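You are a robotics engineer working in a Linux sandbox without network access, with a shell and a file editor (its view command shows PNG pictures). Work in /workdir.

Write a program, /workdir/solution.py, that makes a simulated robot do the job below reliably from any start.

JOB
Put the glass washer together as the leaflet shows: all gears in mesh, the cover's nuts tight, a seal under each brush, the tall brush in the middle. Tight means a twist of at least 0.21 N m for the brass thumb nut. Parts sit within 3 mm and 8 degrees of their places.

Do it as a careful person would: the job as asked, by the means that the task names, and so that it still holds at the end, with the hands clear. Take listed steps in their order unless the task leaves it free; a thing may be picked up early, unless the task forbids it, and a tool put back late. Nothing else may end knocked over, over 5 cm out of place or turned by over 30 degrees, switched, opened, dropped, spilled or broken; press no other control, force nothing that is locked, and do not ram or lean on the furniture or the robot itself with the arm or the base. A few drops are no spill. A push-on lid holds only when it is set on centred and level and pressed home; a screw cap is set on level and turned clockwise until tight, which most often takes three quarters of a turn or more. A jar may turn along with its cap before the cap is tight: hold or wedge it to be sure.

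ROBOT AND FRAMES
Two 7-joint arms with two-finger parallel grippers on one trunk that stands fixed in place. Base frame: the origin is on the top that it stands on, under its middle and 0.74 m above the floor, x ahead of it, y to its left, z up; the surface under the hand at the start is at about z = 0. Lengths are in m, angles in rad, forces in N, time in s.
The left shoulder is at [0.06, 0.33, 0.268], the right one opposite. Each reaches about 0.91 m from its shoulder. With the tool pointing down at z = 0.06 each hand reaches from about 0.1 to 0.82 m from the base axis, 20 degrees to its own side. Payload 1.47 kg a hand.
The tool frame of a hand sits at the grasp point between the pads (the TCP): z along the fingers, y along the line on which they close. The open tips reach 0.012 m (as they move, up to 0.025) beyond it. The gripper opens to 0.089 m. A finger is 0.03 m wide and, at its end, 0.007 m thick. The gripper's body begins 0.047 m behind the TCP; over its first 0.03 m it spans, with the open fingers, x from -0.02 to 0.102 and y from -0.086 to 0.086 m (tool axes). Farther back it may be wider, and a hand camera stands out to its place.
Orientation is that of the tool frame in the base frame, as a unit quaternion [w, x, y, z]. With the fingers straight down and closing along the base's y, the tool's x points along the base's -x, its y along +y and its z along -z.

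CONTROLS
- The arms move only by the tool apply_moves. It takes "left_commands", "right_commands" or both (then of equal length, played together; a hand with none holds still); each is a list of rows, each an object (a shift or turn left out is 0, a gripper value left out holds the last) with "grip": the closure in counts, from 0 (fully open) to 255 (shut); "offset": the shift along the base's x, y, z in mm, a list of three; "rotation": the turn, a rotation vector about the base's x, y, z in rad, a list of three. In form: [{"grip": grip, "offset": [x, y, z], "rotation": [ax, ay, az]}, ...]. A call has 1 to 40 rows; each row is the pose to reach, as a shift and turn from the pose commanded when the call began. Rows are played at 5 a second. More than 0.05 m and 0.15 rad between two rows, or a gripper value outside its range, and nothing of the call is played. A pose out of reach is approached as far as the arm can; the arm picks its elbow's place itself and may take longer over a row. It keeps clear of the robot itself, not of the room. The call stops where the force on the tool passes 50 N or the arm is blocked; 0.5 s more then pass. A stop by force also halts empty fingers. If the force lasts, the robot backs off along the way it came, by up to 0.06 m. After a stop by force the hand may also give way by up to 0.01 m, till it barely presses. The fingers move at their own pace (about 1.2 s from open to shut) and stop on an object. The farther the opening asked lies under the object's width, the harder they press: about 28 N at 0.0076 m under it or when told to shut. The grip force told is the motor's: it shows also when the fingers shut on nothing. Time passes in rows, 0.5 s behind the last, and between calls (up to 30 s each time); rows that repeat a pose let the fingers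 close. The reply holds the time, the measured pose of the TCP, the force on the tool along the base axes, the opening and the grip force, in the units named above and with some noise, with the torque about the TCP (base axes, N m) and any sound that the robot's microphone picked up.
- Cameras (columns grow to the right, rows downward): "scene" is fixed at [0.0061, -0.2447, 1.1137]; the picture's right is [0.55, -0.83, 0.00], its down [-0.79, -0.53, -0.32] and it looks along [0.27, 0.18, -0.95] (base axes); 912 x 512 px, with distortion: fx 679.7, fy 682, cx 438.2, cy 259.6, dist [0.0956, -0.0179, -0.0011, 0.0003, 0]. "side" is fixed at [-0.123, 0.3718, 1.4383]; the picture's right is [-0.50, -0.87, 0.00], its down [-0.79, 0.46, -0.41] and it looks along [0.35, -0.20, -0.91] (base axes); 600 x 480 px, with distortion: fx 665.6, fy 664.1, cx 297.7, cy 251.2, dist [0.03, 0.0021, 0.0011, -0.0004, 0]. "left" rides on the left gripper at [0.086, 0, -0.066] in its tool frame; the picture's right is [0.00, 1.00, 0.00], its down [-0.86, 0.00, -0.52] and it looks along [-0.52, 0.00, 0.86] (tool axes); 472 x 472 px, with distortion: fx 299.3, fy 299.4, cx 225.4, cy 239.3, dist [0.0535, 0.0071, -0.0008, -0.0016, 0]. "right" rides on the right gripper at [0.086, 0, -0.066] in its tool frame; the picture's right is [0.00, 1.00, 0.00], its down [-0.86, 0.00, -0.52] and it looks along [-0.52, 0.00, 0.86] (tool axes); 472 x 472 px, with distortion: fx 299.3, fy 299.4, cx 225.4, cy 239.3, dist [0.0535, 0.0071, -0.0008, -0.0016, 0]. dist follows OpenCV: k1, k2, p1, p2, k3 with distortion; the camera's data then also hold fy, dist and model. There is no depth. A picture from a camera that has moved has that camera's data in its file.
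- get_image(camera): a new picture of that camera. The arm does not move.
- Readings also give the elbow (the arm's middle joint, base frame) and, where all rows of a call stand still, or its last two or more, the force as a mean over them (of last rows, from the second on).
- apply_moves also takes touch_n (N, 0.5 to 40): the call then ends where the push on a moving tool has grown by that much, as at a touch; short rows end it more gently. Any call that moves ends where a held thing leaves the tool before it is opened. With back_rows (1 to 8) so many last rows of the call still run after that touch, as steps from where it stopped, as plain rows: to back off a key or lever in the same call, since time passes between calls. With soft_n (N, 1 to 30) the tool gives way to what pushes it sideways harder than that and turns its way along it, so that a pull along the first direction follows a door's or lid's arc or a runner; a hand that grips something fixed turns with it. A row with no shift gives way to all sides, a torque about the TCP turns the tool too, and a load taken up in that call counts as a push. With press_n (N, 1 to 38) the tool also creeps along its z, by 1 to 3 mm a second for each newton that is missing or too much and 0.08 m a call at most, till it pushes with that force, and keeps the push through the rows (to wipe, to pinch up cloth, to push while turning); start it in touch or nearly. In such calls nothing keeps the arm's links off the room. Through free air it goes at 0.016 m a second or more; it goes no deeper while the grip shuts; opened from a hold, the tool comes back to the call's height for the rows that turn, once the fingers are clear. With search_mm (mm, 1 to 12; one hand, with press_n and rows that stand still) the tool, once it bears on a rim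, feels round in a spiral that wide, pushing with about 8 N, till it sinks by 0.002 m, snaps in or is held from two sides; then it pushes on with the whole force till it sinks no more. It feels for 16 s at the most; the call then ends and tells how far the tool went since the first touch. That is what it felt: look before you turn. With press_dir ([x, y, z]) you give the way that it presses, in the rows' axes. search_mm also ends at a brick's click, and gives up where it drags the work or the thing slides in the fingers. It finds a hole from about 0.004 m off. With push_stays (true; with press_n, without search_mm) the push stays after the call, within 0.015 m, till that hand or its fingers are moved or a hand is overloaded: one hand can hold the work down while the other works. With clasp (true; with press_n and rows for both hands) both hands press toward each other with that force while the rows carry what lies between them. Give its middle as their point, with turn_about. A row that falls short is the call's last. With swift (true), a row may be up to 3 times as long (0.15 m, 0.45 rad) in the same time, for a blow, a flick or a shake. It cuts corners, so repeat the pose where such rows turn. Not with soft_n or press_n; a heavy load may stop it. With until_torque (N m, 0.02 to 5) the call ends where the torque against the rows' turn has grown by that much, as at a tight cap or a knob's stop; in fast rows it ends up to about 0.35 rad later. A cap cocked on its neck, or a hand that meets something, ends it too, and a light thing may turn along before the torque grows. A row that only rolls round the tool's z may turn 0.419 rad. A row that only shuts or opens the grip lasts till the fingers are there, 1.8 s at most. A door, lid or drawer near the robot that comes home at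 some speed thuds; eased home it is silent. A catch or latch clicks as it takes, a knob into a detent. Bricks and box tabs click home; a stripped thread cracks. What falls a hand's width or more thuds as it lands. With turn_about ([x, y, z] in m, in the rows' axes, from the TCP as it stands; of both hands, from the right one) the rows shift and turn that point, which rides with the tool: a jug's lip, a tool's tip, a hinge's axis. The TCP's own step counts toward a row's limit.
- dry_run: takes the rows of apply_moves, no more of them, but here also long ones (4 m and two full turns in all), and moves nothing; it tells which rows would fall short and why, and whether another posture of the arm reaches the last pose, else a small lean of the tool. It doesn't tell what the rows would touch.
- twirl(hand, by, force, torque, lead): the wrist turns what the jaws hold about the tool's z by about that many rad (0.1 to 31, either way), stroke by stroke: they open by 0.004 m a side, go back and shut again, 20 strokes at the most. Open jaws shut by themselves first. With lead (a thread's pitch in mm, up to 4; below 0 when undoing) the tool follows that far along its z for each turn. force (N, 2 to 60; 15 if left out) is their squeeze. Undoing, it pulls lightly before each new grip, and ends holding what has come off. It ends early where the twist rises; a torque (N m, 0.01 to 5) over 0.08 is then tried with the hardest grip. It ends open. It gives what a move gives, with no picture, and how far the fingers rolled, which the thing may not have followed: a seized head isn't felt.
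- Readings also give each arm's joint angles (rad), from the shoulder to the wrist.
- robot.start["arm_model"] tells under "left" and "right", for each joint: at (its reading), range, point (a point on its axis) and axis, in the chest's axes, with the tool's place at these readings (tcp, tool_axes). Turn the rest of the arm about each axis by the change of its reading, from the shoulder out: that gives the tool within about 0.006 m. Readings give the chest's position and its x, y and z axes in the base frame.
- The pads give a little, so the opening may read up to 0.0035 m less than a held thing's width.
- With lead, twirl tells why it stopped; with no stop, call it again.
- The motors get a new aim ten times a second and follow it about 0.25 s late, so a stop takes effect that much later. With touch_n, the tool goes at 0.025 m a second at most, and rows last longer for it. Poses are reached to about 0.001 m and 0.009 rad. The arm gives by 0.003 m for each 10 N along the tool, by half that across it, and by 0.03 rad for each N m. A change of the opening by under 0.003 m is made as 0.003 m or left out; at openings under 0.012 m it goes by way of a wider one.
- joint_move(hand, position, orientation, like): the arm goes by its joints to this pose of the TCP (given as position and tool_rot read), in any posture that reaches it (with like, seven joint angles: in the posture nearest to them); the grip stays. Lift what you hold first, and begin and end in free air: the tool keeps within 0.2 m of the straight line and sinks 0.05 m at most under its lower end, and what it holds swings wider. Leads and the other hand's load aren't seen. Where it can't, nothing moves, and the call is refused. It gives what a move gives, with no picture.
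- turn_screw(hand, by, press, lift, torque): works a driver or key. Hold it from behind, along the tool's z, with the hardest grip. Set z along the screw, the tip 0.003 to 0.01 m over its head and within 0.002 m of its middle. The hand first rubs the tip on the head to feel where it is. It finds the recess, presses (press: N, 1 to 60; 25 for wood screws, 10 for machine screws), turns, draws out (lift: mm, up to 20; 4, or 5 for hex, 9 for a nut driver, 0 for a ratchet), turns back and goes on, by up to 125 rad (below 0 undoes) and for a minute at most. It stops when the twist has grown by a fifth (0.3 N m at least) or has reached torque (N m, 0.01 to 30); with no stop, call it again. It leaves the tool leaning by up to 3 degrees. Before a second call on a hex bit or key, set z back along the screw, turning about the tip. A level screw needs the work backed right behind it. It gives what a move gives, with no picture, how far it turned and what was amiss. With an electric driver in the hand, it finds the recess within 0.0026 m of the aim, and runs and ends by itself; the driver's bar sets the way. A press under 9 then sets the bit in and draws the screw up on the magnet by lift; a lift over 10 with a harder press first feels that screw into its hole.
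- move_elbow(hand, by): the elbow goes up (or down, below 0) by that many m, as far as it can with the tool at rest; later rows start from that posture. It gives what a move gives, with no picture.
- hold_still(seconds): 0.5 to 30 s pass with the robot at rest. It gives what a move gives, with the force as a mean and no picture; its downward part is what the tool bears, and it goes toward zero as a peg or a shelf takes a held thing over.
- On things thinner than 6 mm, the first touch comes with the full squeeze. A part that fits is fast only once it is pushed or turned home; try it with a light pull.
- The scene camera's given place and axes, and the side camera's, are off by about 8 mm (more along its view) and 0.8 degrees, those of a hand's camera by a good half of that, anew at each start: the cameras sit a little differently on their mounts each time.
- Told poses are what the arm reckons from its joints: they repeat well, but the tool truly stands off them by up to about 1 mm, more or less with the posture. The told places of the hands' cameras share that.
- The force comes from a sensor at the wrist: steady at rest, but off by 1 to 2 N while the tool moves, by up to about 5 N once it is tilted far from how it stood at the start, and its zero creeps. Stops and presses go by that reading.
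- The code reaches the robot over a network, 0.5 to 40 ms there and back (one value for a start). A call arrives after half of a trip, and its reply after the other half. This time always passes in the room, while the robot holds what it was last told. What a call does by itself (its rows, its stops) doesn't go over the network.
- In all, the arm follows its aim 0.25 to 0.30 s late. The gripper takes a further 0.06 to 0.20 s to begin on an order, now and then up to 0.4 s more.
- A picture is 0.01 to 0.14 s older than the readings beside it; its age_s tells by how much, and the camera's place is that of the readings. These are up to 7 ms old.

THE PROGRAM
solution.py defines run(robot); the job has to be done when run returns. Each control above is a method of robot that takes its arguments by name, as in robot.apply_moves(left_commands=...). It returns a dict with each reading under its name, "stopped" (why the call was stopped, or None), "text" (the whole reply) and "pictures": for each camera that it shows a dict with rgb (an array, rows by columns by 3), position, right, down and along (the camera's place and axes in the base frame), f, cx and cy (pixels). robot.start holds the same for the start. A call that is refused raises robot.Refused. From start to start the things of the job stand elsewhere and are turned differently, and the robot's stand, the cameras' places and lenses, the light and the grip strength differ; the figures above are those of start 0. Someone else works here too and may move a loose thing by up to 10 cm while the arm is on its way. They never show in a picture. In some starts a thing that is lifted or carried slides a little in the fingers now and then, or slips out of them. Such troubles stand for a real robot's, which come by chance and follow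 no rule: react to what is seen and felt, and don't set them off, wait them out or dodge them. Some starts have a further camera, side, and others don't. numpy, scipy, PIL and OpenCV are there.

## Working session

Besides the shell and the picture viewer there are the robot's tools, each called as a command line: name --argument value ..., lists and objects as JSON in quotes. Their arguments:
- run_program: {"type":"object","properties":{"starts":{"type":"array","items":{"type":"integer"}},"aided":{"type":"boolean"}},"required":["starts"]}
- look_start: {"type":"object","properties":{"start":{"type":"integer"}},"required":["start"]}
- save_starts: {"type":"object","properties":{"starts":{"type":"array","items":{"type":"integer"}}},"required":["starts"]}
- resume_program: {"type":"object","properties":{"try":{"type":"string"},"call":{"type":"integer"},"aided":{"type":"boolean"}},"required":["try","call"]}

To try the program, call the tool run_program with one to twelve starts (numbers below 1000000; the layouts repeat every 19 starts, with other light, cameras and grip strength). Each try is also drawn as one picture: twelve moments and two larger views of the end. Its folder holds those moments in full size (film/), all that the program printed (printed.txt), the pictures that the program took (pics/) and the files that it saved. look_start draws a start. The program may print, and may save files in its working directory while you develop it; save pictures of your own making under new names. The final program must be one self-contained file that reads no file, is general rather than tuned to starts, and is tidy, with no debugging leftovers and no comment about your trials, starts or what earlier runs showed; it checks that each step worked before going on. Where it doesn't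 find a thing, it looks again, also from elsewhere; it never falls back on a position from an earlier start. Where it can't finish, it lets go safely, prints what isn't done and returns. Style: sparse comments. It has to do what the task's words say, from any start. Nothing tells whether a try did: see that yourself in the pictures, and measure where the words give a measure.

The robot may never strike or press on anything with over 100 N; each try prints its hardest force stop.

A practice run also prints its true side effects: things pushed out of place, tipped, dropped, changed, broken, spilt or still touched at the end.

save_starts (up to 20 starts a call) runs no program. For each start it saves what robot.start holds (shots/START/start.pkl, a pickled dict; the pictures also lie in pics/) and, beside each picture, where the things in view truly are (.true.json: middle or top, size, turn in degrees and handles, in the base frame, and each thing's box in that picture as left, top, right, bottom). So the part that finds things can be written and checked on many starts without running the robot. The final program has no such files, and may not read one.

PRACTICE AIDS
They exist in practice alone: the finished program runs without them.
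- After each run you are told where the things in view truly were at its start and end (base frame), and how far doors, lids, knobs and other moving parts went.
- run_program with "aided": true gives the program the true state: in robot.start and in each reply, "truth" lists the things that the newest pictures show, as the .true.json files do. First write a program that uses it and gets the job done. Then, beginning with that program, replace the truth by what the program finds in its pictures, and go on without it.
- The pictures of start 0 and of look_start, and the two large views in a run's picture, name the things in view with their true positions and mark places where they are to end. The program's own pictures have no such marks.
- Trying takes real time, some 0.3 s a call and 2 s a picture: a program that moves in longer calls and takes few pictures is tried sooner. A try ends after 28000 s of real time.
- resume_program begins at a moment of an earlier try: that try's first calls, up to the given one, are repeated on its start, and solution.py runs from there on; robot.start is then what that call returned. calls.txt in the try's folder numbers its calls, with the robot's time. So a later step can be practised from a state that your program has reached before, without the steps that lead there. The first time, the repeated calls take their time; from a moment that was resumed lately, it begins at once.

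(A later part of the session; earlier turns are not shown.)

```bash
cd /workdir; cat src/a_shapes.py src/b_vision.py
```

```text
"""Puts the glass washer together. Lengths are in mm, headings and leans in degrees."""
from dataclasses import dataclass
from itertools import product

import cv2
import numpy as np
from scipy.spatial.transform import Rotation

inverse = np.linalg.inv
UP = np.array([0.0, 0.0, 1.0])


class Trouble(Exception):
    """A step did not work."""


class Refusal(Trouble):
    """The robot would not begin a move."""


# ---------------------------------------------------------------- geometry

def length(vectors):
    return np.linalg.norm(vectors, axis=-1)


def wrap(angle, period=360):
    return (angle + period / 2) % period - period / 2


def azimuth(vector):
    return np.degrees(np.arctan2(vector[1], vector[0]))


def toward(heading):
    a = np.radians(heading)
    return np.stack([np.cos(a), np.sin(a), 0 * a], -1)


def turn(vector):
    return cv2.Rodrigues(np.array(vector, float))[0]


def turn_between(start, end):
    return Rotation.from_matrix(end[:3, :3] @ start[:3, :3].T).as_rotvec()


def frame(position=(0, 0, 0), rotation=np.eye(3)):
    pose = np.eye(4)
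    pose[:3, :3], pose[:3, 3] = rotation, position
    return pose


def upright(x, y, z=0, yaw=0):
    return frame((x, y, z), turn(np.radians(yaw) * UP))


def nudge(change):
    """A small shift in mm and turn in mrad."""
    return frame(change[:3], turn(np.array(change[3:6]) / 1000))


def nudged(pose, change):
    return frame(pose[:3, 3] + change[:3], nudge(change)[:3, :3] @ pose[:3, :3])


def raised(pose, by):
    return frame(by * UP) @ pose


def at_height(pose, z):
    return raised(pose, z - pose[2, 3])


def spun(pose, by):
    return frame(pose[:3, 3], turn(np.radians(by) * UP) @ pose[:3, :3])


def carry(pose, points):
    return np.asarray(points) @ pose[:3, :3].T + pose[:3, 3]


def apart(a, b):
    return length(a[:2, 3] - b[:2, 3])


def tool_pose(position, heading, lean=0):
    """The camera sits toward the heading; a positive lean swings the fingers that way."""
    down = turn(np.radians(heading) * UP) @ np.diag([1.0, -1.0, -1.0])
    return frame(position, down @ turn([0, np.radians(lean), 0]))


def heading_of(tool):
    return wrap(azimuth(tool[:, 1]) + 90)


# ---------------------------------------------------------------- the parts

@dataclass(eq=False)
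class Piece:
    """A convex bit of a part, and how its outline stands out in a picture."""
    points: np.ndarray
    contrast: str = None
    level: float = None     # higher pieces hide lower ones
    foot: float = -np.inf   # the outline counts from this height up

    def __post_init__(self):
        if self.level is None:
            self.level = self.points[:, 2].max()


@dataclass(eq=False)
class Kind:
    name: str
    count: int
    pieces: list
    blocks: list       # the room that it takes up
    width: float = 0   # between the pads
    hold: float = 0    # height of the fingertips over its underside
    period: float = 0  # turn that maps it onto itself, 0 if it is round
    play: float = 2    # how far over its seat it may seem to stop

    def __post_init__(self):
        self.height = max(top for *_, top in self.blocks)
        self.radius = length(self.blocks[0][2:4]) + self.blocks[0][4]
        self.opening = max(self.width + 9, 34)


@dataclass(eq=False)
class Part:
    kind: Kind
    pose: np.ndarray

    @property
    def position(self):
        return self.pose[:3, 3]


def rings(*profile, at=(0, 0), n=24):
    around = toward(np.arange(n) * 360 / n)
    return np.vstack([radius * around + (*at, z) for radius, z in profile])


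def box(xs, ys, zs):
    return np.array(list(product(xs, ys, zs)), float)


def teeth(count, *flank):
    tooth = [(r, side * w, z) for r, w in flank for side in (-1, 1) for z in (2.2, 9.8)]
    tooth = np.vstack([tooth, box((flank[0][0], flank[-1][0] - .7), (-.4, .4), (0, 12))])
    return [Piece(carry(upright(0, 0, 0, k * 360 / count), tooth), 'any') for k in range(count)]


def block(radius, top, at=(0, 0), half=(0, 0)):
    """An upright box with rounded corners."""
    return (*at, *half, radius, top)


def rim(w, h, radius, top):
    return [block(radius, top, at, half) for s in (-1, 1) for at, half in (((s * w, 0), (0, h)), ((0, s * h), (w, 0)))]


def brush(name, count, height):
    pieces = [Piece(rings((23, 5), (23, height - 25)), 'fuzzy'),
              Piece(rings((11, height - 22.4), (11, height - 3), (8, height)), 'any'),
              Piece(rings((8, height)), 'any', height + .1)]
    return Kind(name, count, pieces, [block(25, height - 21), block(11, height)], 22, height - 19, play=9)


PITCH = 40.85
PINS = [(PITCH, PITCH), (0, 0), (-PITCH, PITCH), (-PITCH, -PITCH), (PITCH, -PITCH)]
DRIVE_PIN = (89.0, PITCH)
STUDS = [(-102.85, 0), (102.85, 0)]
TRAY_TOP, FLOOR, RIM, PIN_TOP, DRIVE_PIN_TOP, STUD_TOP, SHAFT_TOP = 5, 50, 68, 80.5, 66.5, 88, 135
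PLATE, BOSS, THREAD = 4.7, 20.7, 1

BASE = Kind('base', 1,
            [Piece(box((-124.6, 124.6), (-86.7, 86.7), [RIM]), 'dark'),
             Piece(box((-124.6, 124.6), (-86.7, 86.7), (0, RIM))),
             Piece(rings((2.9, DRIVE_PIN_TOP - 1.3), (1.9, DRIVE_PIN_TOP), at=DRIVE_PIN), 'glint', RIM + 1)]
            + [Piece(rings((4, PIN_TOP - 2), (2.5, PIN_TOP), at=p), 'glint') for p in PINS]
            + [Piece(rings((3, 72), (3, STUD_TOP - 1), (2, STUD_TOP), at=p), 'any', foot=74) for p in STUDS],
            [block(0, FLOOR - 10, half=(124, 86)), *rim(122, 84, 2.6, RIM)]
            + [block(4, PIN_TOP, p) for p in PINS] + [block(5, STUD_TOP, p) for p in STUDS], period=360)
PINION = Kind('pinion', 1,
              [Piece(rings((13.3, 0), (13.3, 12)), 'any'), Piece(rings((3.9, 16)), 'any'),
               *teeth(8, (12, 3.5), (19.3, 2.9), (23.3, 1))],
              [block(23, 12), block(8, 16)], 43.5, 2.5, 45)
GEAR = Kind('gear', 5,
            [Piece(rings((23.4, 0), (23.4, 12)), 'any'), Piece(rings((7, 12), (7, 82), (4.2, 85)), 'any', foot=50),
             *teeth(12, (22, 3.9), (29.7, 2.7), (33, 1.2))],
            [block(33, 12), block(7, 85)], 14, 50, 30)
COVER = Kind('cover', 1,
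             [Piece(box((-125, 125), (-87, 87), (0, PLATE)), 'any'), Piece(rings((19, BOSS)), 'any'),
              Piece(rings((7.9, BOSS + .1)), 'dark')]
             + [Piece(rings((7.9, PLATE + .1), at=p), 'dark') for p in PINS if any(p)]
             + [Piece(rings((3.9, PLATE + .1), at=p), 'dark') for p in STUDS],
             [block(0, 0, half=(125, 87)), block(19, BOSS)], 38, 6.5, 180)
NUT = Kind('nut', 2,
           [Piece(rings((13.8, 4), (13.8, 15.2)), 'any'), Piece(rings((13.8, 15.3)), 'any'),
            Piece(rings((4.15, 15.4)), 'dark')], [block(14, 15.3)], 28, 4)
SEAL = Kind('seal', 5,
            [Piece(rings((12.2, 0), (12.2, 9.9)), 'any'), Piece(rings((12.25, 10)), 'any'),
             Piece(rings((8.5, 10.1)), 'any')], [block(12.25, 10)], 24.5, 2)
SHORT_BRUSH = brush('short brush', 4, 110.7)
TALL_BRUSH = brush('tall brush', 1, 150.7)
LOOSE_KINDS = TALL_BRUSH, SHORT_BRUSH, GEAR, COVER, PINION, NUT, SEAL
STUD = Kind('stud', 2, [Piece(rings((3, 72), (3, STUD_TOP - 1), (2, STUD_TOP)), 'any', foot=75),
                        Piece(rings((2, STUD_TOP)), 'any', STUD_TOP + .1)], [block(3, STUD_TOP)])
SHAFT = Kind('shaft', 5, [Piece(rings((7, 95), (7, SHAFT_TOP - 3), (4.2, SHAFT_TOP)), 'any', foot=105),
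                          Piece(rings((4.2, SHAFT_TOP)), 'any', SHAFT_TOP + .1)], [block(7, SHAFT_TOP)])


def fingertip(gap):
    """How far the fingers reach beyond the TCP at this opening."""
    return np.sqrt(55 ** 2 - (gap / 2 - 9) ** 2) - 29.9


def finger_pieces(gap):
    tip, half = fingertip(gap), gap / 2

    def plate(width, ys, end):
        return np.vstack([box((-width, width), ys, (tip - 50, end - 2)), box((2 - width, width - 2), ys, [end])])

    knuckle = np.vstack([box((-10, 17), (half + 2, half + 17), [tip - 40]),
                         box((-10, 17), (half + 1, half + 50), [tip - 68]),
                         box([20], (4 + half / 3, 60), [-50])])
    one = [Piece(plate(15.07, (half + .12, half + 2), tip - .98), 'dark', 1000),
           Piece(plate(15.54, (half + 2, half + 7.07), tip - .13), 'dark', 1000),
           Piece(box((-10, 11), (half + 4, half + 13.5), (tip - 50, tip - 10.5)), None, 1001),
           Piece(knuckle, None, 1001)]
    return one + [Piece(piece.points * (1, -1, 1), piece.contrast, piece.level) for piece in one]


def hand_discs(gap):
    """The hand's underside, as x, y, z and radius in the tool frame."""
    tip, half = fingertip(gap), gap / 2
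    one = [(x, half + 3.5, tip, 3.5) for x in (-12, -6, 0, 6, 12)]
    one += [(x, half + y, tip - z, 6) for x in (-7, 7)
            for y, z in ((7, 11), (7, 25), (10, 40), (19, 48), (30, 56), (41, 64))]
    one += [(x, y, -47, 12) for x in (-12, 12) for y in (13, 40)] + [(0, 20, z, 38) for z in (-90, -140)]
    one += [(x, 0, z, 14) for x, z in ((45, -70), (64, -60), (80, -47), (92, -47), (92, -85))]
    one += [(x, 13, z, 14) for x in (-40, -58) for z in (-100, -150)] + [(0, 15, -200, 48)]
    return np.vstack([one, np.multiply(one, (1, -1, 1, 1))])


# ---------------------------------------------------------------- measuring in pictures

MOUNT = frame((86.4, 0, -66), turn([0, -0.5436, 0]) @ turn(np.pi / 2 * UP))


@dataclass
class Trace:
    """Points along an outline, with their pixels and outward normals."""
    contrast: str
    points: np.ndarray
    pixels: np.ndarray
    normals: np.ndarray


class View:
    """A picture of a hand camera."""

    def __init__(self, picture, position, gap, mount):
        axes = np.stack([picture['right'], picture['down'], picture['along']], 1)
        self.tool = frame(position, Rotation.from_matrix(axes).as_matrix() @ MOUNT[:3, :3].T)
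        self.gap, self.mount = gap, mount
        self.focal = np.array([picture['f'], picture.get('fy', picture['f'])])
        self.centre = np.array([picture['cx'], picture['cy']])
        self.distortion = np.array(picture.get('dist', [0] * 5), float)
        self.rgb = picture['rgb'].astype(np.float32)
        grey = self.rgb.mean(2)
        self.channels = {'any': self.rgb, 'dark': -grey, 'glint': 80 * np.log(grey + 10),
                         'fuzzy': cv2.GaussianBlur(-160 * np.log(grey + 20), (0, 0), 2)}

    @property
    def camera(self):
        return self.tool @ self.mount

    def pixels(self, points):
        """Projects points that are given in the camera's frame."""
        x, y = np.clip(points[:, :2] / np.maximum(points[:, 2:], 1), -4, 4).T
        k1, k2, p1, p2, k3 = self.distortion
        r = np.minimum(x * x + y * y, 2)
        gain = 1 + r * (k1 + r * (k2 + r * k3)) + 2 * (p1 * y + p2 * x)
        return np.c_[x * gain + p2 * r, y * gain + p1 * r] * self.focal + self.centre

    def project(self, points):
        return self.pixels(carry(inverse(self.camera), points))

    def layers(self, parts, hand=True):
        """For each pixel, the level of the highest known piece that covers it."""
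        image = np.full(self.rgb.shape[:2], -100, np.float32)
        for pieces, pose in [(p.kind.pieces, p.pose) for p in parts] + hand * [(finger_pieces(self.gap), self.tool)]:
            self.outlines(pieces, inverse(self.camera) @ pose, pose[2, 3], image)
        return image

    def outlines(self, pieces, relative, z, layers, step=1.5):
        """Paints pieces into the layers; gives points along their outlines, as pixels too, and their normals."""
        found = []
        for piece in pieces:
            points = piece.points
            seen = carry(relative, points)
            if seen[:, 2].max() < 30:
                continue
            if seen[:, 2].min() < 20:
                points = clipped(points, seen[:, 2] - 20)
                seen = carry(relative, points)
            flat = seen[:, :2] / seen[:, 2:] * self.focal
            hull = cv2.convexHull(flat.astype(np.float32), returnPoints=False)[:, 0]
            hull = np.r_[hull, hull[0]]
            way = np.r_[0, np.cumsum(length(np.diff(flat[hull], axis=0)))]
            stops = np.linspace(0, way[-1], int(np.clip(way[-1] / step, 6, 1500)), endpoint=False)
            weighted = np.c_[points[hull], np.ones(len(hull))] / seen[hull, 2:]
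            weighted = np.stack([np.interp(stops, way, column) for column in weighted.T], 1)
            points = weighted[:, :3] / weighted[:, 3:]
            pixels = self.pixels(carry(relative, points))
            along = np.roll(pixels, -1, 0) - np.roll(pixels, 1, 0)
            paint(layers, pixels, z + piece.level)
            found.append((piece, points, pixels, along[:, ::-1] * (1, -1) / (length(along)[:, None] + 1e-9)))
        return found

    def traces(self, pieces, relative, z, layers):
        """The outlines that nothing hides, one trace for each sort of contrast."""
        layers, rows = layers.copy(), {}
        for piece, points, pixels, normals in self.outlines(pieces, relative, z, layers):
            level = z + piece.level
            free = ((points[:, 2] > piece.foot) & (sample(layers, pixels + 2 * normals, np.inf) < level - .05)
                    & (sample(layers, pixels - 1.5 * normals, np.inf) < level + .05))
            if piece.contrast and free.any():
                rows.setdefault(piece.contrast, []).append(np.c_[points, pixels, normals][free])
        return [Trace(contrast, *np.hsplit(np.vstack(group), [3, 5])) for contrast, group in rows.items()]

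    def steps(self, trace, shifts, width):
        """The step in the picture across each point of a trace, for rows of shifts."""
        inner, outer = (cv2.remap(self.channels[trace.contrast],
                                  (trace.pixels + side * width * trace.normals + shifts).astype(np.float32), None,
                                  cv2.INTER_LINEAR if width > 1 else cv2.INTER_CUBIC, borderMode=cv2.BORDER_REPLICATE)
                        for side in (-1, 1))
        return length(inner - outer) / 1.7 if trace.contrast == 'any' else inner - outer

    def edges(self, trace, reach):
        """Offsets along the normals to the best edges nearby, and their weights."""
        weight = .2 if trace.contrast == 'fuzzy' else 1
        reach += 5 * (1 - weight)
        offsets = np.arange(-reach, reach + .01, .25)
        steps = self.steps(trace, offsets[:, None, None] * trace.normals, .75)
        peaks = (steps[1:-1] >= steps[:-2]) & (steps[1:-1] >= steps[2:])
        best = np.argmax(peaks * steps[1:-1] * np.exp(-.35 * (offsets[1:-1, None] / reach) ** 2), 0)
        columns = np.arange(len(best))
        before, top, after = (steps[best + k, columns] for k in range(3))
        fine = np.clip(.5 * (before - after) / np.minimum(before - 2 * top + after, -1e-6), -1, 1)
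        return offsets[best + 1] + .25 * fine, weight * (peaks[best, columns] & (top > 4))

    def share(self, traces):
        """How much of the sharp outlines lies on edges."""
        edges = [self.edges(trace, 3) for trace in traces if trace.contrast != 'fuzzy']
        return np.concatenate([np.zeros(8)] + [weights * (abs(offsets) < 1.2) for offsets, weights in edges]).mean()


def clipped(points, depth):
    """What remains of a convex set of points where depth is positive."""
    front, back = depth > 0, depth <= 0
    share = depth[front, None] / (depth[front, None] - depth[back])
    cuts = points[front, None] + share[..., None] * (points[back] - points[front, None])
    return np.vstack([points[front], cuts.reshape(-1, 3)])


def sample(image, pixels, outside=0):
    column, row = np.round(pixels).astype(int).T
    inside = (column > 1) & (row > 1) & (column < image.shape[1] - 2) & (row < image.shape[0] - 2)
    return np.where(inside, image[row * inside, column * inside], outside)


def paint(layers, outline, level):
    low = np.clip(outline.min(0), 0, layers.shape[::-1]).astype(int)
    high = np.clip(outline.max(0) + 2, 0, layers.shape[::-1]).astype(int)
    window = layers[low[1]:high[1], low[0]:high[0]]
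    if window.size:
        mask = cv2.fillPoly(np.zeros(window.shape, np.uint8), [np.round(outline - low).astype(np.int32)], 1)
        window[(mask > 0) & (window < level)] = level


class Fit:
    """Finds the parameters that lay outlines on edges.

    A sight is (view, pieces, z, layers); relatives(parameters) gives each one's pose in its camera's frame.
    """

    def __init__(self, sights, relatives, count):
        self.sights, self.relatives, self.x = sights, relatives, np.zeros(count)

    def traces(self):
        return [view.traces(pieces, relative, z, layers)
                for (view, pieces, z, layers), relative in zip(self.sights, self.relatives(self.x))]

    def flows(self):
        """Each trace with its view, and how its pixels move with each parameter."""
        nearby = [self.relatives(self.x + change / 100) for change in np.eye(len(self.x))]
        return [(view, trace, 100 * np.stack([view.pixels(carry(p, trace.points)) - trace.pixels for p in poses]))
                for (view, *_), traces, poses in zip(self.sights, self.traces(), zip(*nearby)) for trace in traces]

    def search(self, ranges, blur=1.7):
        """Tries many values within the ranges, ever closer round the best ones."""
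        flows = [(view, Trace(t.contrast, t.points[::k], t.pixels[::k], t.normals[::k]), flow[:, ::k], k ** .5)
                 for view, t, flow in self.flows() for k in [len(t.points) // 150 + 1]]
        dice, best = np.random.default_rng(0), np.zeros((30, len(self.x)))
        for size, width, count in ((1, blur, 80), (.15, blur ** .5, 25), (.05, 1.1, 15)):
            trials = np.vstack([best, *(best + size * np.multiply(ranges, dice.uniform(-1, 1, (count, *best.shape))))])
            scores = sum(weight * np.tanh(view.steps(trace, np.tensordot(trials, flow, 1), width) / 15).sum(1)
                         for view, trace, flow, weight in flows)
            best = trials[np.argsort(-scores * np.ones(len(trials)), kind='stable')[:30]]
        self.x = self.x + best[0]
        return self

    def refine(self, spread, reaches=(4, 3, 2, 1.5)):
        """Robust least squares; the last unknown is how far blur swells all outlines."""
        prior = np.diag(np.r_[spread, .1] ** -2.0)
        for reach in reaches:
            rows = [np.zeros((0, len(prior) + 1))]
            for view, trace, flow in self.flows():
                offsets, weights = view.edges(trace, reach)
                rows.append(np.c_[(flow * trace.normals).sum(2).T, np.ones(len(offsets)), offsets] * weights[:, None])
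            slopes, offsets = np.vstack(rows)[:, :-1], np.vstack(rows)[:, -1]
            step = np.zeros(len(prior))
            for _ in range(8):
                weighted = slopes.T / (1 + ((slopes @ step - offsets) * 3 / reach) ** 2)
                step = np.linalg.solve(weighted @ slopes + prior, weighted @ offsets - prior @ np.r_[self.x, 0])
            self.x = self.x + step[:-1]
        return self

    def shares(self):
        return [view.share(traces) for (view, *_), traces in zip(self.sights, self.traces())]


def slid(pose, change):
    """Moved about on its support."""
    return nudged(pose, np.r_[change[:2], 0, 0, 0, change[2]])


def measure(view, part, others, slack):
    """Refines where a part stands; gives its pose and how well it matches."""
    kind = part.kind
    reach = apart(part.pose, view.camera) + kind.radius
    before = [other for other in others if other is not part and apart(other.pose, view.camera) - other.kind.radius < reach]
    sight = view, kind.pieces, part.position[2], view.layers(before)
    ranges = slack, slack, 1000 * min(slack / kind.radius, np.radians(kind.period / 2)) + .01
    fit = Fit([sight], lambda x: [inverse(view.camera) @ slid(part.pose, x)], 3).search(ranges).refine(ranges)
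    return slid(part.pose, fit.x), fit.shares()[0]


def measure_held(view, load, slide, ranges, spread):
    """Refines how a part lies between the pads: shifted across, slid down, tipped and spun."""
    pads, down = frame((0, 0, fingertip(view.gap) - 8)), -load.pose[:3, 2]

    def shifted(x):
        shift = x[0] * np.cross((0, 1, 0), down) + (slide + x[1]) * down + (0, x[4], 0)
        return pads @ nudge([*shift, 0, x[2], 0]) @ inverse(pads) @ load.pose @ nudge([0, 0, 0, 0, 0, x[3]])

    camera = inverse(view.mount) @ np.diag([1, view.gap / SEAL.width if load.kind is SEAL else 1, 1, 1])
    fit = Fit([(view, load.kind.pieces, 0, view.layers([]))], lambda x: [camera @ shifted(x)], 5)
    spin = 1500 / load.kind.radius if load.kind.period else .01
    fit.search((*ranges, spin, 0)).refine((*spread, spin, .1))
    return shifted(fit.x), fit.shares()[0]


def calibrate(views, base=None, others=()):
    """Finds how the camera sits on the hand: from the fingers, and from the base seen from several sides."""
    mount = views[0].mount
    sights = [(view, finger_pieces(view.gap), 0, view.layers([], hand=False)) for view in views]
    if base is None:
        fit = Fit(sights, lambda x: [inverse(mount @ nudge(x))] * len(views), 6)
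        fit.search((12, 12, 24, 0, 0, 0), 4).search((2, 2, 4, 0, 0, 25)).refine([10] * 3 + [3] * 3)
        return mount @ nudge(fit.x), None

    def relatives(x):
        camera, place = inverse(mount @ nudge(x)), slid(base.pose, x[6:9])
        return [camera] * len(views) + [camera @ inverse(view.tool @ nudge(error)) @ place
                                        for view, error in zip(views, x[9:].reshape(-1, 6))]

    sights += [(view, BASE.pieces, 0, view.layers(others)) for view in views]
    spread = [10] * 8 + [50] + ([.2] * 3 + [.7] * 3) * len(views)
    x = Fit(sights, relatives, len(spread)).refine(spread, (6, 5, 4, 3, 2, 1.5, 1.5)).x
    return mount @ nudge(x), slid(base.pose, x[6:9])
```

```bash
cd /workdir; cat src/c_find.py src/z_debug.py dev/off.py dev/l.sh dev/lg.sh dev/sb.sh dev/ed.py dev/mock.py
```

```text
# ---------------------------------------------------------------- finding parts

CELL = 2
GRID = np.stack(np.meshgrid(np.arange(-100, 700, CELL), np.arange(-800, 800, CELL), [0.0]), -1)[:, :, 0]
HUES = {SEAL: (-20, 10), PINION: (10, 29), NUT: (29, 62), TALL_BRUSH: (-155, -115), 'tray': (125, 175)}


def colour_mask(view, kind):
    rgb = cv2.GaussianBlur(view.rgb, (0, 0), .8)
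    grey = rgb.mean(2)
    plain = (grey > 70) & (grey < 235) & (np.ptp(rgb, axis=2) < .35 * grey) & (rgb[..., 1] < 1.07 * grey)
    white = np.median(np.vstack([rgb[plain], (150, 140, 130)]), 0)
    hue, saturation, value = cv2.split(cv2.cvtColor((rgb / white).astype(np.float32), cv2.COLOR_RGB2HSV))
    if kind is SHORT_BRUSH:
        return value < .42
    low, high = HUES[kind]
    vivid = {TALL_BRUSH: .6, 'tray': .22}.get(kind, .36)
    return (wrap(hue) > low) & (wrap(hue) < high) & (saturation > vivid) & (value > .2)


def top_view(views, images, layers, z, step=1):
    """The images blended on a level plane, leaving out what known things hide; NaN where unseen."""
    points = (GRID[::step, ::step] + z * UP).reshape(-1, 3)
    total = weights = 0
    for view, image, levels in zip(views, images, layers):
        pixels = view.project(points).astype(np.float32).reshape(len(GRID) // step, -1, 2)
        distance = length(points - view.camera[:3, 3]).reshape(pixels.shape[:2])
        free = (cv2.dilate(levels, np.ones((5, 5))) < z).astype(np.uint8)
        weight = cv2.remap(free, pixels, None, cv2.INTER_NEAREST) * (distance < 620) / distance ** 3
        total = total + weight * cv2.remap(image.astype(np.float32), pixels, None, cv2.INTER_LINEAR)
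        weights = weights + weight
    return total / np.where(weights > 0, weights, np.nan)


def ring_mean(image, inner, outer, waves=0):
    """For each cell, the mean over a ring round it, or the strength and phase of a wave along that ring."""
    side = np.arange(-(outer // CELL), outer // CELL + 1) * CELL
    offsets = side + 1j * side[:, None]
    ring = (abs(offsets) >= inner) & (abs(offsets) <= outer)
    kernel = ring * np.exp(1j * waves * np.angle(offsets)) / ring.sum()
    image = np.nan_to_num(image)
    return cv2.filter2D(image, -1, kernel.real) + (1j * cv2.filter2D(image, -1, kernel.imag) if waves else 0)


def peaks(score, least, spacing, most=10):
    score = np.nan_to_num(score)
    for _ in range(most):
        cell = np.unravel_index(score.argmax(), score.shape)
        if score[cell] < least:
            return
        yield cell
        cv2.circle(score, (int(cell[1]), int(cell[0])), spacing // CELL, 0, -1)


def spot_coloured(kind, views, layers, z):
    seen = top_view(views, [colour_mask(view, kind) for view in views], layers, z + 8)
    radius = int(kind.radius) + 2
    score = ring_mean(seen, 0, radius) - 2 * ring_mean(seen, radius + 5, radius + 10)
    return [upright(*GRID[cell]) for cell in peaks(score, .27, 24)]


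def spot_gears(kind, views, layers, z):
    grey = top_view(views, [view.channels['glint'] for view in views], layers, z + 9)
    seen = np.isfinite(grey) * 1.0
    detail = np.tanh((grey - ring_mean(grey, 0, 8) / (ring_mean(seen, 0, 8) + 1e-6)) / 5)
    wave = ring_mean(detail, 24, 31, 12)
    return [upright(*GRID[cell], np.angle(wave[cell], deg=True) / 12 + flip)
            for cell in peaks(abs(wave), .17, 50) for flip in (0, 15)]


def spot_brushes(kind, views, layers, z):
    masks = [colour_mask(view, kind) for view in views]
    slices = [top_view(views, masks, layers, z + h) for h in np.linspace(15, kind.height - 30, 4)]
    cap = top_view(views, [view.channels['glint'] for view in views], layers, z + kind.height)
    body = np.mean([ring_mean(cut, 13, 21) - .5 * ring_mean(cut, 32, 42) for cut in slices], 0)
    score = body + np.clip(ring_mean(cap, 0, 8) - ring_mean(cap, 13, 19), -50, 50) / 250
    return [upright(*GRID[cell]) for cell in peaks(score * (body > .35), .55, 44)]


def spot_plates(kind, views, layers, z):
    """Looks for the rectangle that base and cover share."""
    corners = kind.pieces[0].points
    grey = top_view(views, [view.rgb[..., 0] ** .5 for view in views], layers, z + corners[:, 2].max(), 2)
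    down, across = np.gradient(cv2.GaussianBlur(grey, (5, 5), 1))
    slope = np.nan_to_num(across + 1j * down)
    grain = np.fft.fft2(slope ** 2 / (abs(slope) ** 2 + .03))
    (w, h, _), run = corners.max(0), np.linspace(-1, 1, 50)
    outline = np.r_[w + 1j * h * run, -w + 1j * h * run, w * run + 1j * h, w * run - 1j * h] / (2 * CELL)
    found = []
    for yaw in np.arange(0, 180, 2.5):
        spin, template = np.exp(1j * np.radians(yaw)), np.zeros(grey.shape, complex)
        cells = np.round(outline * spin)
        np.add.at(template, (cells.imag.astype(int), cells.real.astype(int)), np.repeat([1, -1], 100) * spin ** 2 / 200)
        score = np.fft.ifft2(grain * np.fft.fft2(template).conj()).real
        found += [(score[cell], upright(*GRID[::2, ::2][cell], yaw)) for cell in peaks(score, .3, 10, 4)]
    poses = []
    for _, pose in sorted(found, key=lambda item: -item[0]):
        if all(apart(pose, other) > 12 for other in poses):
            poses.append(pose)
    return poses[:5]


SPOTTERS = {BASE: spot_plates, COVER: spot_plates, GEAR: spot_gears, TALL_BRUSH: spot_brushes, SHORT_BRUSH: spot_brushes}


def find_trays(views):
    green = top_view(views, [colour_mask(view, 'tray') for view in views], [view.layers([]) for view in views], 10)
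    mask = cv2.morphologyEx((green > .4).astype(np.uint8), cv2.MORPH_CLOSE, np.ones((25, 25)))
    outlines = cv2.findContours(mask, cv2.RETR_EXTERNAL, cv2.CHAIN_APPROX_SIMPLE)[0]
    return [(upright(*GRID[0, 0, :2] + CELL * np.array(centre), 0, yaw), np.array(size) * CELL / 2)
            for centre, size, yaw in map(cv2.minAreaRect, outlines) if min(size) * CELL > 150]


def sighting(part, views, layers, others, slack):
    """Measures a part in the views that show it best; gives its pose, how well it matches and how much shows."""
    points = carry(part.pose, np.vstack([piece.points for piece in part.kind.pieces[:2]]))
    shown = [(sample(levels, view.project(points), np.inf) < points[:, 2]).mean() for view, levels in zip(views, layers)]
    worth = [seen ** 3 / length(view.camera[:3, 3] - part.position) for view, seen in zip(views, shown)]
    pose, share = max((measure(views[k], part, others, slack) for k in np.argsort(worth)[-2:]
                       if worth[k] >= .6 * max(worth)), key=lambda result: result[1])
    return pose, share, max(shown)


def find(kind, views, others, support, count):
    """The best standing parts of a kind in the views, besides the others; support gives the height under a place."""
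    layers = [view.layers(others) for view in views]
    scored = []
    for pose in SPOTTERS.get(kind, spot_coloured)(kind, views, layers, 0 if kind is BASE else 4):
        part = Part(kind, at_height(pose, 0 if kind is BASE else support(pose)))
        part.pose, share, _ = sighting(part, views, layers, others, 10)
        scored.append((share, part))
    found = []
    for share, part in sorted(scored, key=lambda item: -item[0]):
        alone = all(apart(part.pose, other.pose) > .8 * (min(kind.radius, 35) + min(other.kind.radius, 35))
                    for other in found + others)
        if alone and share > {BASE: .72, COVER: .75, GEAR: .55, SEAL: .6, NUT: .6}.get(kind, .52):
            found.append(part)
    return found[:count]


# ======== development only
import pickle, sys, time, traceback
np.set_printoptions(precision=2, suppress=True, linewidth=250)
_L = open('log.txt', 'w'); _V = []; _T0 = time.time(); _S = {'n': 0, 't': 0}
def _log(*a): print(*a, file=_L, flush=True)
def _where(): return '/'.join(f.name for f in traceback.extract_stack()[:-2] if f.name in Job.__dict__ and f.name not in ('run', 'persist') or f.name in ('travel', 'settle', 'lower', 'grip', 'roll', 'rise', 'feel_for_hole', 'bear_down'))
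def _lean(T): return np.degrees(np.arcsin(T[2, 0]))
def _hook(owner, name, after):
    f = owner[name] if isinstance(owner, dict) else getattr(owner, name)
    def g(*a, **k):
        x = f(*a, **k); after(x, *a, **k); return x
    owner.__setitem__(name, g) if isinstance(owner, dict) else setattr(owner, name, g)
def _read(x, arm, r):
    if not hasattr(arm, 'aim'): return
    _S['n'] += 1; _S['t'] = r['time']
    ex = {k: v for k, v in r.items() if k not in arm.robot.start and 'allow' not in k and 'mean' not in k and 'stop' not in k}
    _log(f"{_S['n']} {r['time']:.1f} ({time.time() - _T0:.0f}) {arm.name[0]} {_where()}", arm.pose[:3, 3].round(1), f'h{heading_of(arm.pose):.1f}/{_lean(arm.pose):.1f} gap {arm.gap:.1f} g', r[arm.name + '_grip_force'], 'F', arm.wrench[:3], f'M {arm.wrench[5]:.2f}', 'q', arm.joints, f'st {arm.strain(arm.joints[None])[0]:.0f}', (r['stopped'] or '')[:130], ex or '')
_hook(Arm, 'read', _read)
def _pk(p): return p and (p.kind.name, p.pose.copy())
def _look(v, arm):
    _S['n'] += 1; b = arm.bench; v.n = _S['n']
    _V.append(dict(n=v.n, hand=arm.name, tag=_where(), position=v.tool[:3, 3].copy(), gap=v.gap, mount=v.mount, parts=[_pk(p) for p in b.parts()], load=_pk(arm.load), fitted=[_pk(p) for p in b.fitted], trays=b.trays))
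_hook(Arm, 'look', _look)
def _measure(x, view, part, others, slack):
    if 'sighting' not in [f.name for f in traceback.extract_stack()]:
        _log(f'  MEASURE {view.n} {part.kind.name} slack {slack}', x[0][:3, 3], 'moved', (x[0] - part.pose)[:2, 3], f'{wrap(azimuth(x[0][:, 0]) - azimuth(part.pose[:, 0])):.2f} share {x[1]:.2f}')
_hook(globals(), 'measure', _measure)
_hook(globals(), 'measure_held', lambda x, v, l, *a: _log(f'  HELD {v.n} {l.kind.name}', (x[0] - l.pose)[:3, 3], (1000 * turn_between(l.pose, x[0])).round(), f'share {x[1]:.2f}'))
_hook(globals(), 'calibrate', lambda x, v, b=None: _log('  MOUNT', (inverse(MOUNT) @ x[0])[:3, 3], 1000 * turn_between(np.eye(4), inverse(MOUNT) @ x[0])))
_hook(Job, 'take_stock', lambda x, j, v: _log('  STOCK', x, ' '.join('%s(%d,%d,%d)' % (p.kind.name[:2], *p.position) for p in j.bench.loose)))
_hook(Arm, 'route', lambda x, a, g, d: _log(f'  ROUTE hazard {x[1]:.1f} stops {len(x[0])}', x[0][-1]))
_hook(Job, 'plan_grasp', lambda x, j, a, p, s: _log('  PLAN', a.name, p.kind.name, p.position, np.array(x)))
_run = run
_print = print
def print(*a, **k):
    _print(*a, **k)
    if 'file' not in k: _print('PRINT', *a, file=_L, flush=True)
def run(robot):
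    try: _run(robot)
    finally:
        pickle.dump(_V, open('views.pkl', 'wb')); print(f"sim {_S['t']:.0f} s, real {time.time() - _T0:.0f} s, cpu {time.process_time():.0f} s")
# offline helpers: loads src into this namespace
import glob,json,pickle,sys,time
for f in sorted(glob.glob('/workdir/src/[a-y]_*.py')): exec(compile(open(f).read(),f,'exec'))
np.set_printoptions(precision=2,suppress=True,linewidth=190)
LOGS={int(f.split('start')[1].split('/')[0]):f for f in sorted(glob.glob('/workdir/runs/00[89]_start*/log.pkl'))}
def load(f,tag=None,h=None,mount=MOUNT):
    out=[]
    for t,hh,p,r in pickle.load(open(f,'rb')):
        if (tag is None or t in tag.split()) and h in(None,hh):
            v=View(p,1000*np.array(r[hh+'_position']),1000*r[hh+'_finger_gap'],mount);v.tag=t;v.hand=hh;out.append(v)
    return out
NAMES={'glass washer base':BASE,'gear cover':COVER,'orange drive pinion':PINION,'white brush gear':GEAR,'shaft seal':SEAL,'short brush':SHORT_BRUSH}
def truth(s):
    D={}
    for f in glob.glob(f'/workdir/shots/{s%19}/pics/*.true.json'):
        j=json.load(open(f)); j=j['things'] if isinstance(j,dict) else j
        for t in j:
            c=np.array(t['centre'])*1000;k=NAMES[t['name']]
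            D[tuple(c.round())]=Part(k,upright(c[0],c[1],0 if k is BASE else 5*(c[2]-k.height/2>2.5),t['yaw']))
    return list(D.values())
def tw(M):
    D=inverse(MOUNT)@M;return np.r_[D[:3,3],1000*turn_between(np.eye(4),D)]
def overlay(v,parts,S=2,crop=None,hand=True,text=''):
    im=cv2.resize(np.clip(v.rgb[:,:,::-1],0,255).astype(np.uint8),None,fx=S,fy=S,interpolation=cv2.INTER_CUBIC)
    L=v.layers(parts)
    for pcs,pose in [(p.kind.pieces,p.pose) for p in parts]+hand*[(finger_pieces(v.gap),v.tool)]:
        z=pose[2,3]
        for pc,X,p,n in v.outlines(pcs,inverse(v.camera)@pose,z,L):
            l=z+pc.level;free=(sample(L,p+2*n,np.inf)<l-.05)&(sample(L,p-1.5*n,np.inf)<l+.05)
            for q in p[free]: cv2.circle(im,tuple(int(a) for a in (q+.5)*S),int(S>3),(255,0,255) if pc.contrast else (255,255,0),-1)
    if crop is not None:
        c=v.project(np.array([crop[0]],float))[0]*S;im=cv2.getRectSubPix(im,(crop[1],)*2,tuple(float(a) for a in np.clip(c,0,472*S-1)))
    im=im[::-1,::-1].copy();cv2.putText(im,text,(4,16),0,.55,(0,255,255),2);return im
def mont(ims,cols,out='/tmp/a.png'):
    ims=list(ims)
    while len(ims)%cols: ims.append(ims[0]*0)
    cv2.imwrite(out,np.vstack([np.hstack(ims[i:i+cols]) for i in range(0,len(ims),cols)]))
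def fulltruth(s):
    T=truth(s);P=[p for p in T if p.kind is PINION][0];b=[p for p in T if p.kind is SHORT_BRUSH and p.position[0]>380][0]
    a=azimuth(b.position-P.position)-azimuth([140,194.5]);u=toward(a-90)
    return T+[Part(NUT,frame(b.position+u*d)) for d in(72,128)]+[Part(TALL_BRUSH,frame(b.position+u*200))]
try: MOUNTS=pickle.load(open('/workdir/dev/mounts.pkl','rb'))
except Exception: pass
KINDS={k.name:k for k in (BASE,PINION,GEAR,COVER,NUT,SEAL,SHORT_BRUSH,TALL_BRUSH)}
def _part(p): return p and Part(KINDS[p[0]],p[1])
def rundir(s): return s if isinstance(s,str) else sorted(glob.glob(f'/workdir/runs/*_start{s}'))[-1]
def views(s,ns=None,tag=None):
    d=rundir(s);out={}
    fs=sorted((f[:-4] for f in glob.glob(d+'/pics/*.png') if '/000_' not in f and f.endswith(('left.png','right.png'))),key=lambda f:int(f.split('/')[-1].split('_')[0]))
    R=pickle.load(open(d+'/views.pkl','rb'))
    for f,r in zip(fs[-len(R):],R):
        if (ns is not None and r['n'] not in ns) or (tag and tag not in r['tag']): continue
        try: p=json.load(open(f+'.json'))
        except FileNotFoundError: print('no',f);continue
        p['rgb']=cv2.imread(f+'.png')[:,:,::-1]
        v=View(p,r['position'],r['gap'],r['mount']);v.n=r['n'];v.tag=r['tag'];v.hand=r['hand'];v.r=r
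        v.parts=[_part(q) for q in r['parts']];v.load=_part(r['load']);v.fitted=[_part(q) for q in r['fitted']];v.trays=r['trays'];out[v.n]=v
    return out
#!/bin/bash
/workdir/dev/lg.sh "$@" 2>/dev/null | sed -E 's/ M [-0-9.]+//; s/fit\///; s/ \{.stops.*//; s/: the (force on the tool changed|torque).*//'
#!/bin/bash
# lg.sh start from to : compact log
d=$(ls -d /workdir/runs/*_start$1 | tail -1); [ -d "$1" ] && d=$1
awk -v a=${2:-0} -v b=${3:-99999} '/^[0-9]/{n=$1} n>=a&&n<=b' $d/log.txt | grep -v ROUTE | sed -E 's/ q \[[^]]*\]//; s/ \([0-9]+\)//; s/put_on\///; s/ st 0 //; s/ +/ /g; s/\[ /[/g; s/stopped in row ([0-9]+) \((left|right) hand\)/STOP\1/' | cut -c1-${W:-170}
#!/bin/bash
# sb.sh start pattern before after
/workdir/dev/lg.sh $1 2>/dev/null | sed -E 's/ M [-0-9.]+//; s/fit\///; s/ \{.stops.*//; s/: the force on the tool changed.*//' | grep -B${3:-8} -A${4:-0} -E "PRINT.*($2)"
def sub(f,*pairs):
    f='/workdir/src/'+f if '/' not in f else f
    s=open(f).read()
    for a,b in zip(pairs[::2],pairs[1::2]):
        assert a in s,a
        s=s.replace(a,b)
    open(f,'w').write(s)
def between(f,a,b,new):
    f='/workdir/src/'+f if '/' not in f else f
    s=open(f).read();i=s.index(a);j=s.index(b,i) if b else len(s)
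    open(f,'w').write(s[:i]+new+s[j:])
# kinematic dry test of the planner on all layouts, with perfect perception
from off import *
import off
WALL={6:-505,14:-510,3:-560,9:-560,7:-650}
class Robot:
    class Refused(Exception):pass
    def __init__(s,n):
        s.start=pickle.load(open(f'/workdir/shots/{n}/start.pkl','rb'));s.r=dict(s.start);s.n=0;s.ext=np.zeros(3);s.worst=(0,'')
    def bind(s,job): s.job=job;s.A={a.name:a for a in job.arms};s.cmd={a.name:a.chain(a.joints[None])[0][0] for a in job.arms}
    def visit(s,h,Q):
        a=s.A[h];T,ax,pv=a.chain(Q);e=np.vstack([pv[:,3]-55*ax[:,3],pv[:,3]+15*ax[:,3]]);s.n+=1
        if s.n>2 and len(Q)>1:
            st=a.strain(Q).max()
            if st>s.worst[0]: s.worst=(round(st),h[0],s.job.to_do[0].kind.name if s.job.to_do else '-',T[a.strain(Q).argmax(),:3,3].round(),Q[a.strain(Q).argmax()].round(1))
            s.ext=np.maximum(s.ext,[e[:,1].max()+58,58-e[:,1].min(),0])
        s.r[h+'_position']=T[-1,:3,3]/1000;s.r[h+'_tool_rot']=np.roll(Rotation.from_matrix(T[-1,:3,:3]).as_quat(),1);s.r[h+'_joint angles']=Q[-1];s.r['stopped']=None
    def joint_move(s,hand,position,orientation,like):
        a=s.A[hand];G=frame(1000*np.array(position),Rotation.from_quat(np.roll(orientation,-1)).as_matrix());q,m,_=a.solve(np.array([like]),G[None],4)
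        if m[0]>2: print('  unreachable',G[:3,3],m)
        s.visit(hand,np.linspace(a.joints,q[0],20));s.cmd[hand]=G;return s.r
    def apply_moves(s,**kw):
        h='left' if 'left_commands' in kw else 'right';a=s.A[h];q=a.joints[None];Q=[];assert len(kw[h+'_commands'])<=40
        for row in kw[h+'_commands']:
            G=nudged(s.cmd[h],np.r_[row['offset'],1000*np.array(row['rotation'])]);q=a.solve(q,G[None],3)[0];Q.append(q[0])
            if 'grip' in row:
                g=WIDE*(1-row['grip']/255);w=s.job.to_do[0].kind.width if s.job.to_do else 0;w=w*(abs(g-FORK)>.01)*(abs(g-FLAT)>.01);s.r[h+'_finger_gap']=max(g,w)/1000;s.r[h+'_grip_force']=20*(g<w)
        short={11:7,25:7,36:14.8,4:5}.get(kw.get('touch_n'),0)
        if short and not (short==7 and s.job.to_do[0].kind is SEAL): G=raised(G,short);Q.append(a.solve(q,G[None],3)[0][0])
        s.cmd[h]=G;s.visit(h,np.array(Q));s.r['stopped']='touch' if short else None;s.r[h+'_ft_torque']=[0,0,.3*(0<length(row['rotation'])<.06)]
        if 'until_torque' in kw: s.r['stopped']='torque'
        return s.r
    def hold_still(s,seconds): return s.r
def layout(n):
    T=fulltruth(n);P=[p for p in T if p.kind is PINION][0];b=[p for p in T if p.kind is SHORT_BRUSH and p.position[0]>380][0];C=[p for p in T if p.kind is COVER][0]
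    R=upright(*P.position[:2],0,azimuth(b.position-P.position)-azimuth([140,194.5]));L=spun(at_height(C.pose,0),90)
    T=[p for p in T if p.kind is not SEAL]+[Part(SEAL,R@upright(70,-17+55*k,5)) for k in range(5)]
    if n==4:T.append(Part(GEAR,upright(168,-445,5)))
    if n==14:T.append(Part(SHORT_BRUSH,upright(180,590,5)))
    return T,[(R@upright(15,93),np.array([165,145])),(L@upright(-40,0),np.array([165,145]))]
for n in (map(int,sys.argv[1:]) if len(sys.argv)>1 else range(19)):
    T,trays=layout(n);r=Robot(n);job=Job(r);r.bind(job);log=[];t=time.time()
    class V: pass
    def look(a): v=V();v.tool=a.pose;v.mount=MOUNT.copy();v.channels={'glint':np.zeros((30,30),np.float32)};v.project=lambda X:X[:,:2];return v
    Arm.bear_down=lambda a,z,f,s,r:a.line(at_height(a.aim,z+4 if s==10 else z-1));Arm.look=look;off.calibrate=lambda v,b=None:(MOUNT.copy(),b and b.pose);off.find_trays=lambda v:trays
    off.find=lambda k,v,o,s,c:[p for p in T if p.kind is k];off.measure=lambda v,p,*a:(p.pose,1);off.measure_held=lambda v,l,*g:(l.pose,1)
    def wrapm(o,name,f):
        g=getattr(o,name)
        def w(*a):
            x=g(*a);m=f(x,*a)
            if m:log.append(m)
            return x
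        setattr(o,name,w)
    pg={}
    wrapm(job,'plan_grasp',lambda x,a,p,s:pg.update({(a,p):x[0]}))
    wrapm(job,'choose',lambda x,s:('%s%s(%d,%d)h%d/%d:%.0f'%(x[2].name[0],s.kind.name[:2].upper(),*x[3].position[:2],wrap(x[0]+azimuth(x[3].pose[:,0])),x[1],pg[x[2],x[3]])) if (x[1] and s.kind.height<50) or pg[x[2],x[3]]>9+6*(s.kind is PINION) else '')
    wrapm(job,'stroke',lambda x,*a:'st%d..%d'%tuple(x))
    for a in job.arms: wrapm(a,'route',lambda x,*g:'!%.0f%s'%(x[1],'v'*(len(x[0])>2)) if x[1]>14 else '')
    try: job.run();job.stand_clear()
    except Trouble as e: log.append('FAIL '+str(e))
    print(n,'%.0fs'%(time.time()-t),r.ext[:2].round(),int(job.bench.extent(1)),int(job.bench.extent(-1)),r.worst,' '.join(log),flush=True)
```

```bash
cd /workdir; dev/l.sh 58 255 305
```

```text
255 384.3 r tighten/screw_down/roll [405. -5.1 103. ] h113.8/-0.2 gap 26.0 g 27.4 F [0.8 -0.5 0.9] 
256 385.0 r tighten/screw_down/roll [405. -5.1 103. ] h110.9/-0.2 gap 26.0 g 27.8 F [0.6 -0.4 0.7] 
257 385.7 r tighten/screw_down/roll [405. -5. 102.9] h108.0/-0.2 gap 26.0 g 27.6 F [-0.1 -0.4 0.7] 
258 386.5 r tighten/screw_down/roll [405. -5. 102.9] h104.8/-0.2 gap 26.0 g 27.4 F [0.2 0. 1. ] 
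259 387.2 r tighten/screw_down/roll [405. -5. 102.9] h102.0/-0.3 gap 26.0 g 27.8 F [-0.1 0.1 0.4] 
260 387.9 r tighten/screw_down/roll [405. -5. 102.9] h99.2/-0.2 gap 26.0 g 28.5 F [0.6 0.2 0.4] 
261 388.7 r tighten/screw_down/roll [405. -5. 102.9] h96.2/-0.2 gap 26.0 g 27.7 F [1.1 0.4 0.2] 
262 389.4 r tighten/screw_down/roll [405. -4.9 102.9] h93.3/-0.2 gap 26.0 g 27.9 F [0.3 -0.4 0.5] 
263 390.4 r tighten/screw_down/roll [405. -4.9 102.9] h90.9/-0.2 gap 26.0 g 27.9 F [0.1 0.3 0.4]STOP1
264 391.3 r tighten/grip [405. -4.9 102.8] h90.9/-0.2 gap 36.4 g 0.0 F [0.1 0.2 0.5] 
265 392.2 r tighten/rise [404.6 -5.2 128.1] h90.9/-0.2 gap 36.4 g 0.1 F [-0.1 0. 0.2] 
266 393.0 r tighten/feel_nut/reach_over/settle [404.8 -5.1 131.3] h90.9/-0.2 gap 36.4 g 0.1 F [0.1 0. 0.4] 
267 394.1 r tighten/feel_nut/reach_over/grip [404.9 -5. 131.3] h90.9/-0.2 gap 16.4 g 0.1 F [0.1 0.3 -0.1] 
268 395.8 r tighten/feel_nut/lower [404.5 -5.1 114.2] h90.9/-0.2 gap 16.0 g 0.0 F [-0.2 -0.1 1.3]STOP5
269 396.5 r tighten/feel_nut/rise [404.4 -5.4 118.1] h90.9/-0.2 gap 16.4 g 0.1 F [0.1 -0.2 0.1] 
270 397.4 r tighten/rise [405. -5.2 134.2] h90.9/-0.1 gap 16.4 g 0.0 F [0.2 0.1 0.3] 
 PLAN right nut [423.06 -224.23 5. ] [15.53 5. 15. ]
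271 398.7 r take/travel [404.5 -5.4 150.2] h90.9/-0.2 gap 16.4 g 0.0 F [0.2 -0.4 0.3] 
272 400.7 r take/travel [421.2 -224.4 150. ] h5.0/14.8 gap 16.4 g 0.1 F [0.2 0.1 0.5] 
273 401.8 r take/travel [421.3 -223.8 78.1] h5.1/14.8 gap 37.2 g 0.0 F [0.1 0. 0.1] 
274 402.8 r take [421.3 -223.9 78.6] h5.1/14.8 gap 37.2 g 0.1 F [0.1 0. 0.1] 
 MEASURE 275 nut slack 6 [421.96 -224.42 5. ] moved [-1.1 -0.19] -0.00 share 0.91
 MEASURE 275 nut slack 18 [421.96 -224.42 5. ] moved [-1.1 -0.19] -0.00 share 0.91
276 403.6 r take/settle [420.7 -224.8 73.4] h5.1/14.8 gap 37.2 g 0.0 F [0. 0.2 0.6] 
277 405.8 r take/lower [420. -224.7 36.8] h5.0/14.8 gap 37.2 g 0.1 F [0.2 0.2 0.1] 
278 407.1 r take/lift/grip [420. -224.7 36.8] h5.0/14.8 gap 28.0 g 28.0 F [0. -0.1 0.5] 
279 408.8 r take/lift/rise [420.6 -224.5 81.5] h5.0/14.8 gap 28.0 g 27.7 F [0.1 -0.3 -0.3] 
280 410.5 r insert/travel [420.3 -223.8 190.7] h5.0/14.8 gap 28.0 g 28.1 F [0.1 0.1 -0.3] 
281 413.0 r insert/travel [207.9 51.9 189.2] h78.2/14.9 gap 28.0 g 27.8 F [0.3 0.2 -0.2] 
282 414.7 r insert/travel [207.8 51.3 147.1] h78.2/14.9 gap 28.0 g 27.5 F [0.3 -0.5 -0.4] 
283 415.7 r insert [207.2 52. 146.7] h78.2/14.9 gap 28.0 g 28.0 F [0.2 -0.2 -0.3] 
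 HELD 284 nut [0.16 -0. -0.63] [0. 1. -0.] share 0.87
 MEASURE 284 stud slack 3 [208.83 57.62 0. ] moved [1.16 3.68] -0.00 share 0.58
285 416.7 r insert/settle [208.6 56. 126.2] h78.2/14.9 gap 28.0 g 27.8 F [0.3 -0.1 -0.3] 
286 418.8 r insert/lower [209. 59.4 109.7] h78.2/15.5 gap 28.0 g 27.6 F [-1.3 2.9 7.3] 
287 420.2 r grip [209. 59.6 110. ] h78.2/15.5 gap 35.6 g 0.0 F [0.1 0. 0.3] 
288 421.2 r rise [208.5 55.6 125.7] h78.0/14.8 gap 35.6 g 0.1 F [-0.1 0.1 0.4] 
289 422.2 r tighten/feel_nut/reach_over/travel [208.8 56.5 129.9] h78.0/14.8 gap 35.6 g 0.0 F [0.2 -0.2 0.3] 
290 423.3 r tighten/feel_nut/reach_over/travel [209.5 58.2 131.9] h80.2/0.1 gap 35.6 g 0.0 F [0. 0.1 0.6] 
291 424.5 r tighten/feel_nut/reach_over/grip [209.5 58.2 131.9] h80.2/0.1 gap 16.8 g 0.0 F [0.5 0.1 0.4] 
292 425.9 r tighten/feel_nut/lower [209.3 58.3 122.7] h80.2/0.2 gap 16.8 g 0.1 F [0.2 -0.1 0.6]STOP5
293 426.6 r tighten/feel_nut/rise [209.5 57.9 127.1] h80.2/0.2 gap 16.8 g 0.0 F [0.3 0.1 0.4] 
294 427.9 r tighten/grip [209.5 57.6 126. ] h80.2/0.2 gap 35.6 g 0.1 F [0.1 -0.1 0.5] 
295 429.3 r tighten/lower [208.5 58. 111. ] h80.2/0.2 gap 35.6 g 0.1 F [0.3 -0.1 0.7] 
296 431.2 r tighten/screw_down/roll [208.5 58.1 111.3] h-149.8/0.2 gap 36.0 g 0.4 F [0.3 0.6 0.3] 
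297 432.5 r tighten/screw_down/grip [207.3 58.7 111.7] h-149.7/0.2 gap 16.0 g 28.4 F [-2. 1.6 0.9] 
PRINT Setback: the fingers missed the nut
298 433.6 r recover/let_go/grip [209. 57.8 111. ] h-150.2/0.1 gap 25.6 g 0.0 F [0.2 0.2 0.1] 
299 435.2 r recover/let_go/rise [209. 57.6 209.8] h-150.2/0.0 gap 25.6 g 0.1 F [0.2 0.6 0.2] 
300 438.8 r recover/survey/overview/use/park/travel [390. -330.6 230.7] h-0.3/0.1 gap 25.6 g 0.1 F [0.1 0. 0.1] 
301 440.6 l recover/survey/overview/travel [290. 109.7 275.4] h0.0/0.1 gap 45.6 g 0.2 F [-0.3 -0.2 -0.5] 
302 442.2 l recover/survey/overview/travel [290.4 110.4 274.6] h0.0/0.0 gap 88.4 g 0.0 F [-0.2 -0.2 -0.3] 
303 443.2 l recover/survey/overview [290.4 110.4 274.6] h0.0/0.0 gap 88.4 g 0.1 F [-0.3 -0.2 -0.4] 
 STOCK None ta(478,-359,5) sh(256,419,5) sh(457,-160,5) sh(258,327,5) sh(261,235,5) se(403,-321,5) se(398,-266,5) se(409,-376,5) se(392,-211,5) se(385,-157,5)
305 445.9 l tighten/feel_nut/reach_over/travel [209.1 57. 169. ] h-80.2/0.1 gap 88.4 g 0.0 F [0. -0.6 -0.5] 
```

```bash
cd /workdir; ls runs/019_start58; cat runs/019_start58/printed.txt | cut -c1-200; ls runs/019_start58/film
```

```text
calls.txt
film
film.png
log.txt
pics
printed.txt
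solution.py
views.pkl
Setback: the nut is not where it was seen
Setback: the fingers missed the nut
Setback: the fingers missed the nut
Setback: the fingers missed the nut
Setback: the nut is not on its seat
Setback: no nut is in sight
Setback: no nut is in sight
Setback: no nut is in sight
Not done: nut, seal, seal, seal, seal, seal, short brush, short brush, short brush, short brush, tall brush
sim 721 s, real 1348 s, cpu 90 s
00_0s.png
01_27s.png
02_62s.png
03_104s.png
04_134s.png
05_186s.png
06_231s.png
07_322s.png
08_397s.png
09_494s.png
10_679s.png
11_721s.png
```

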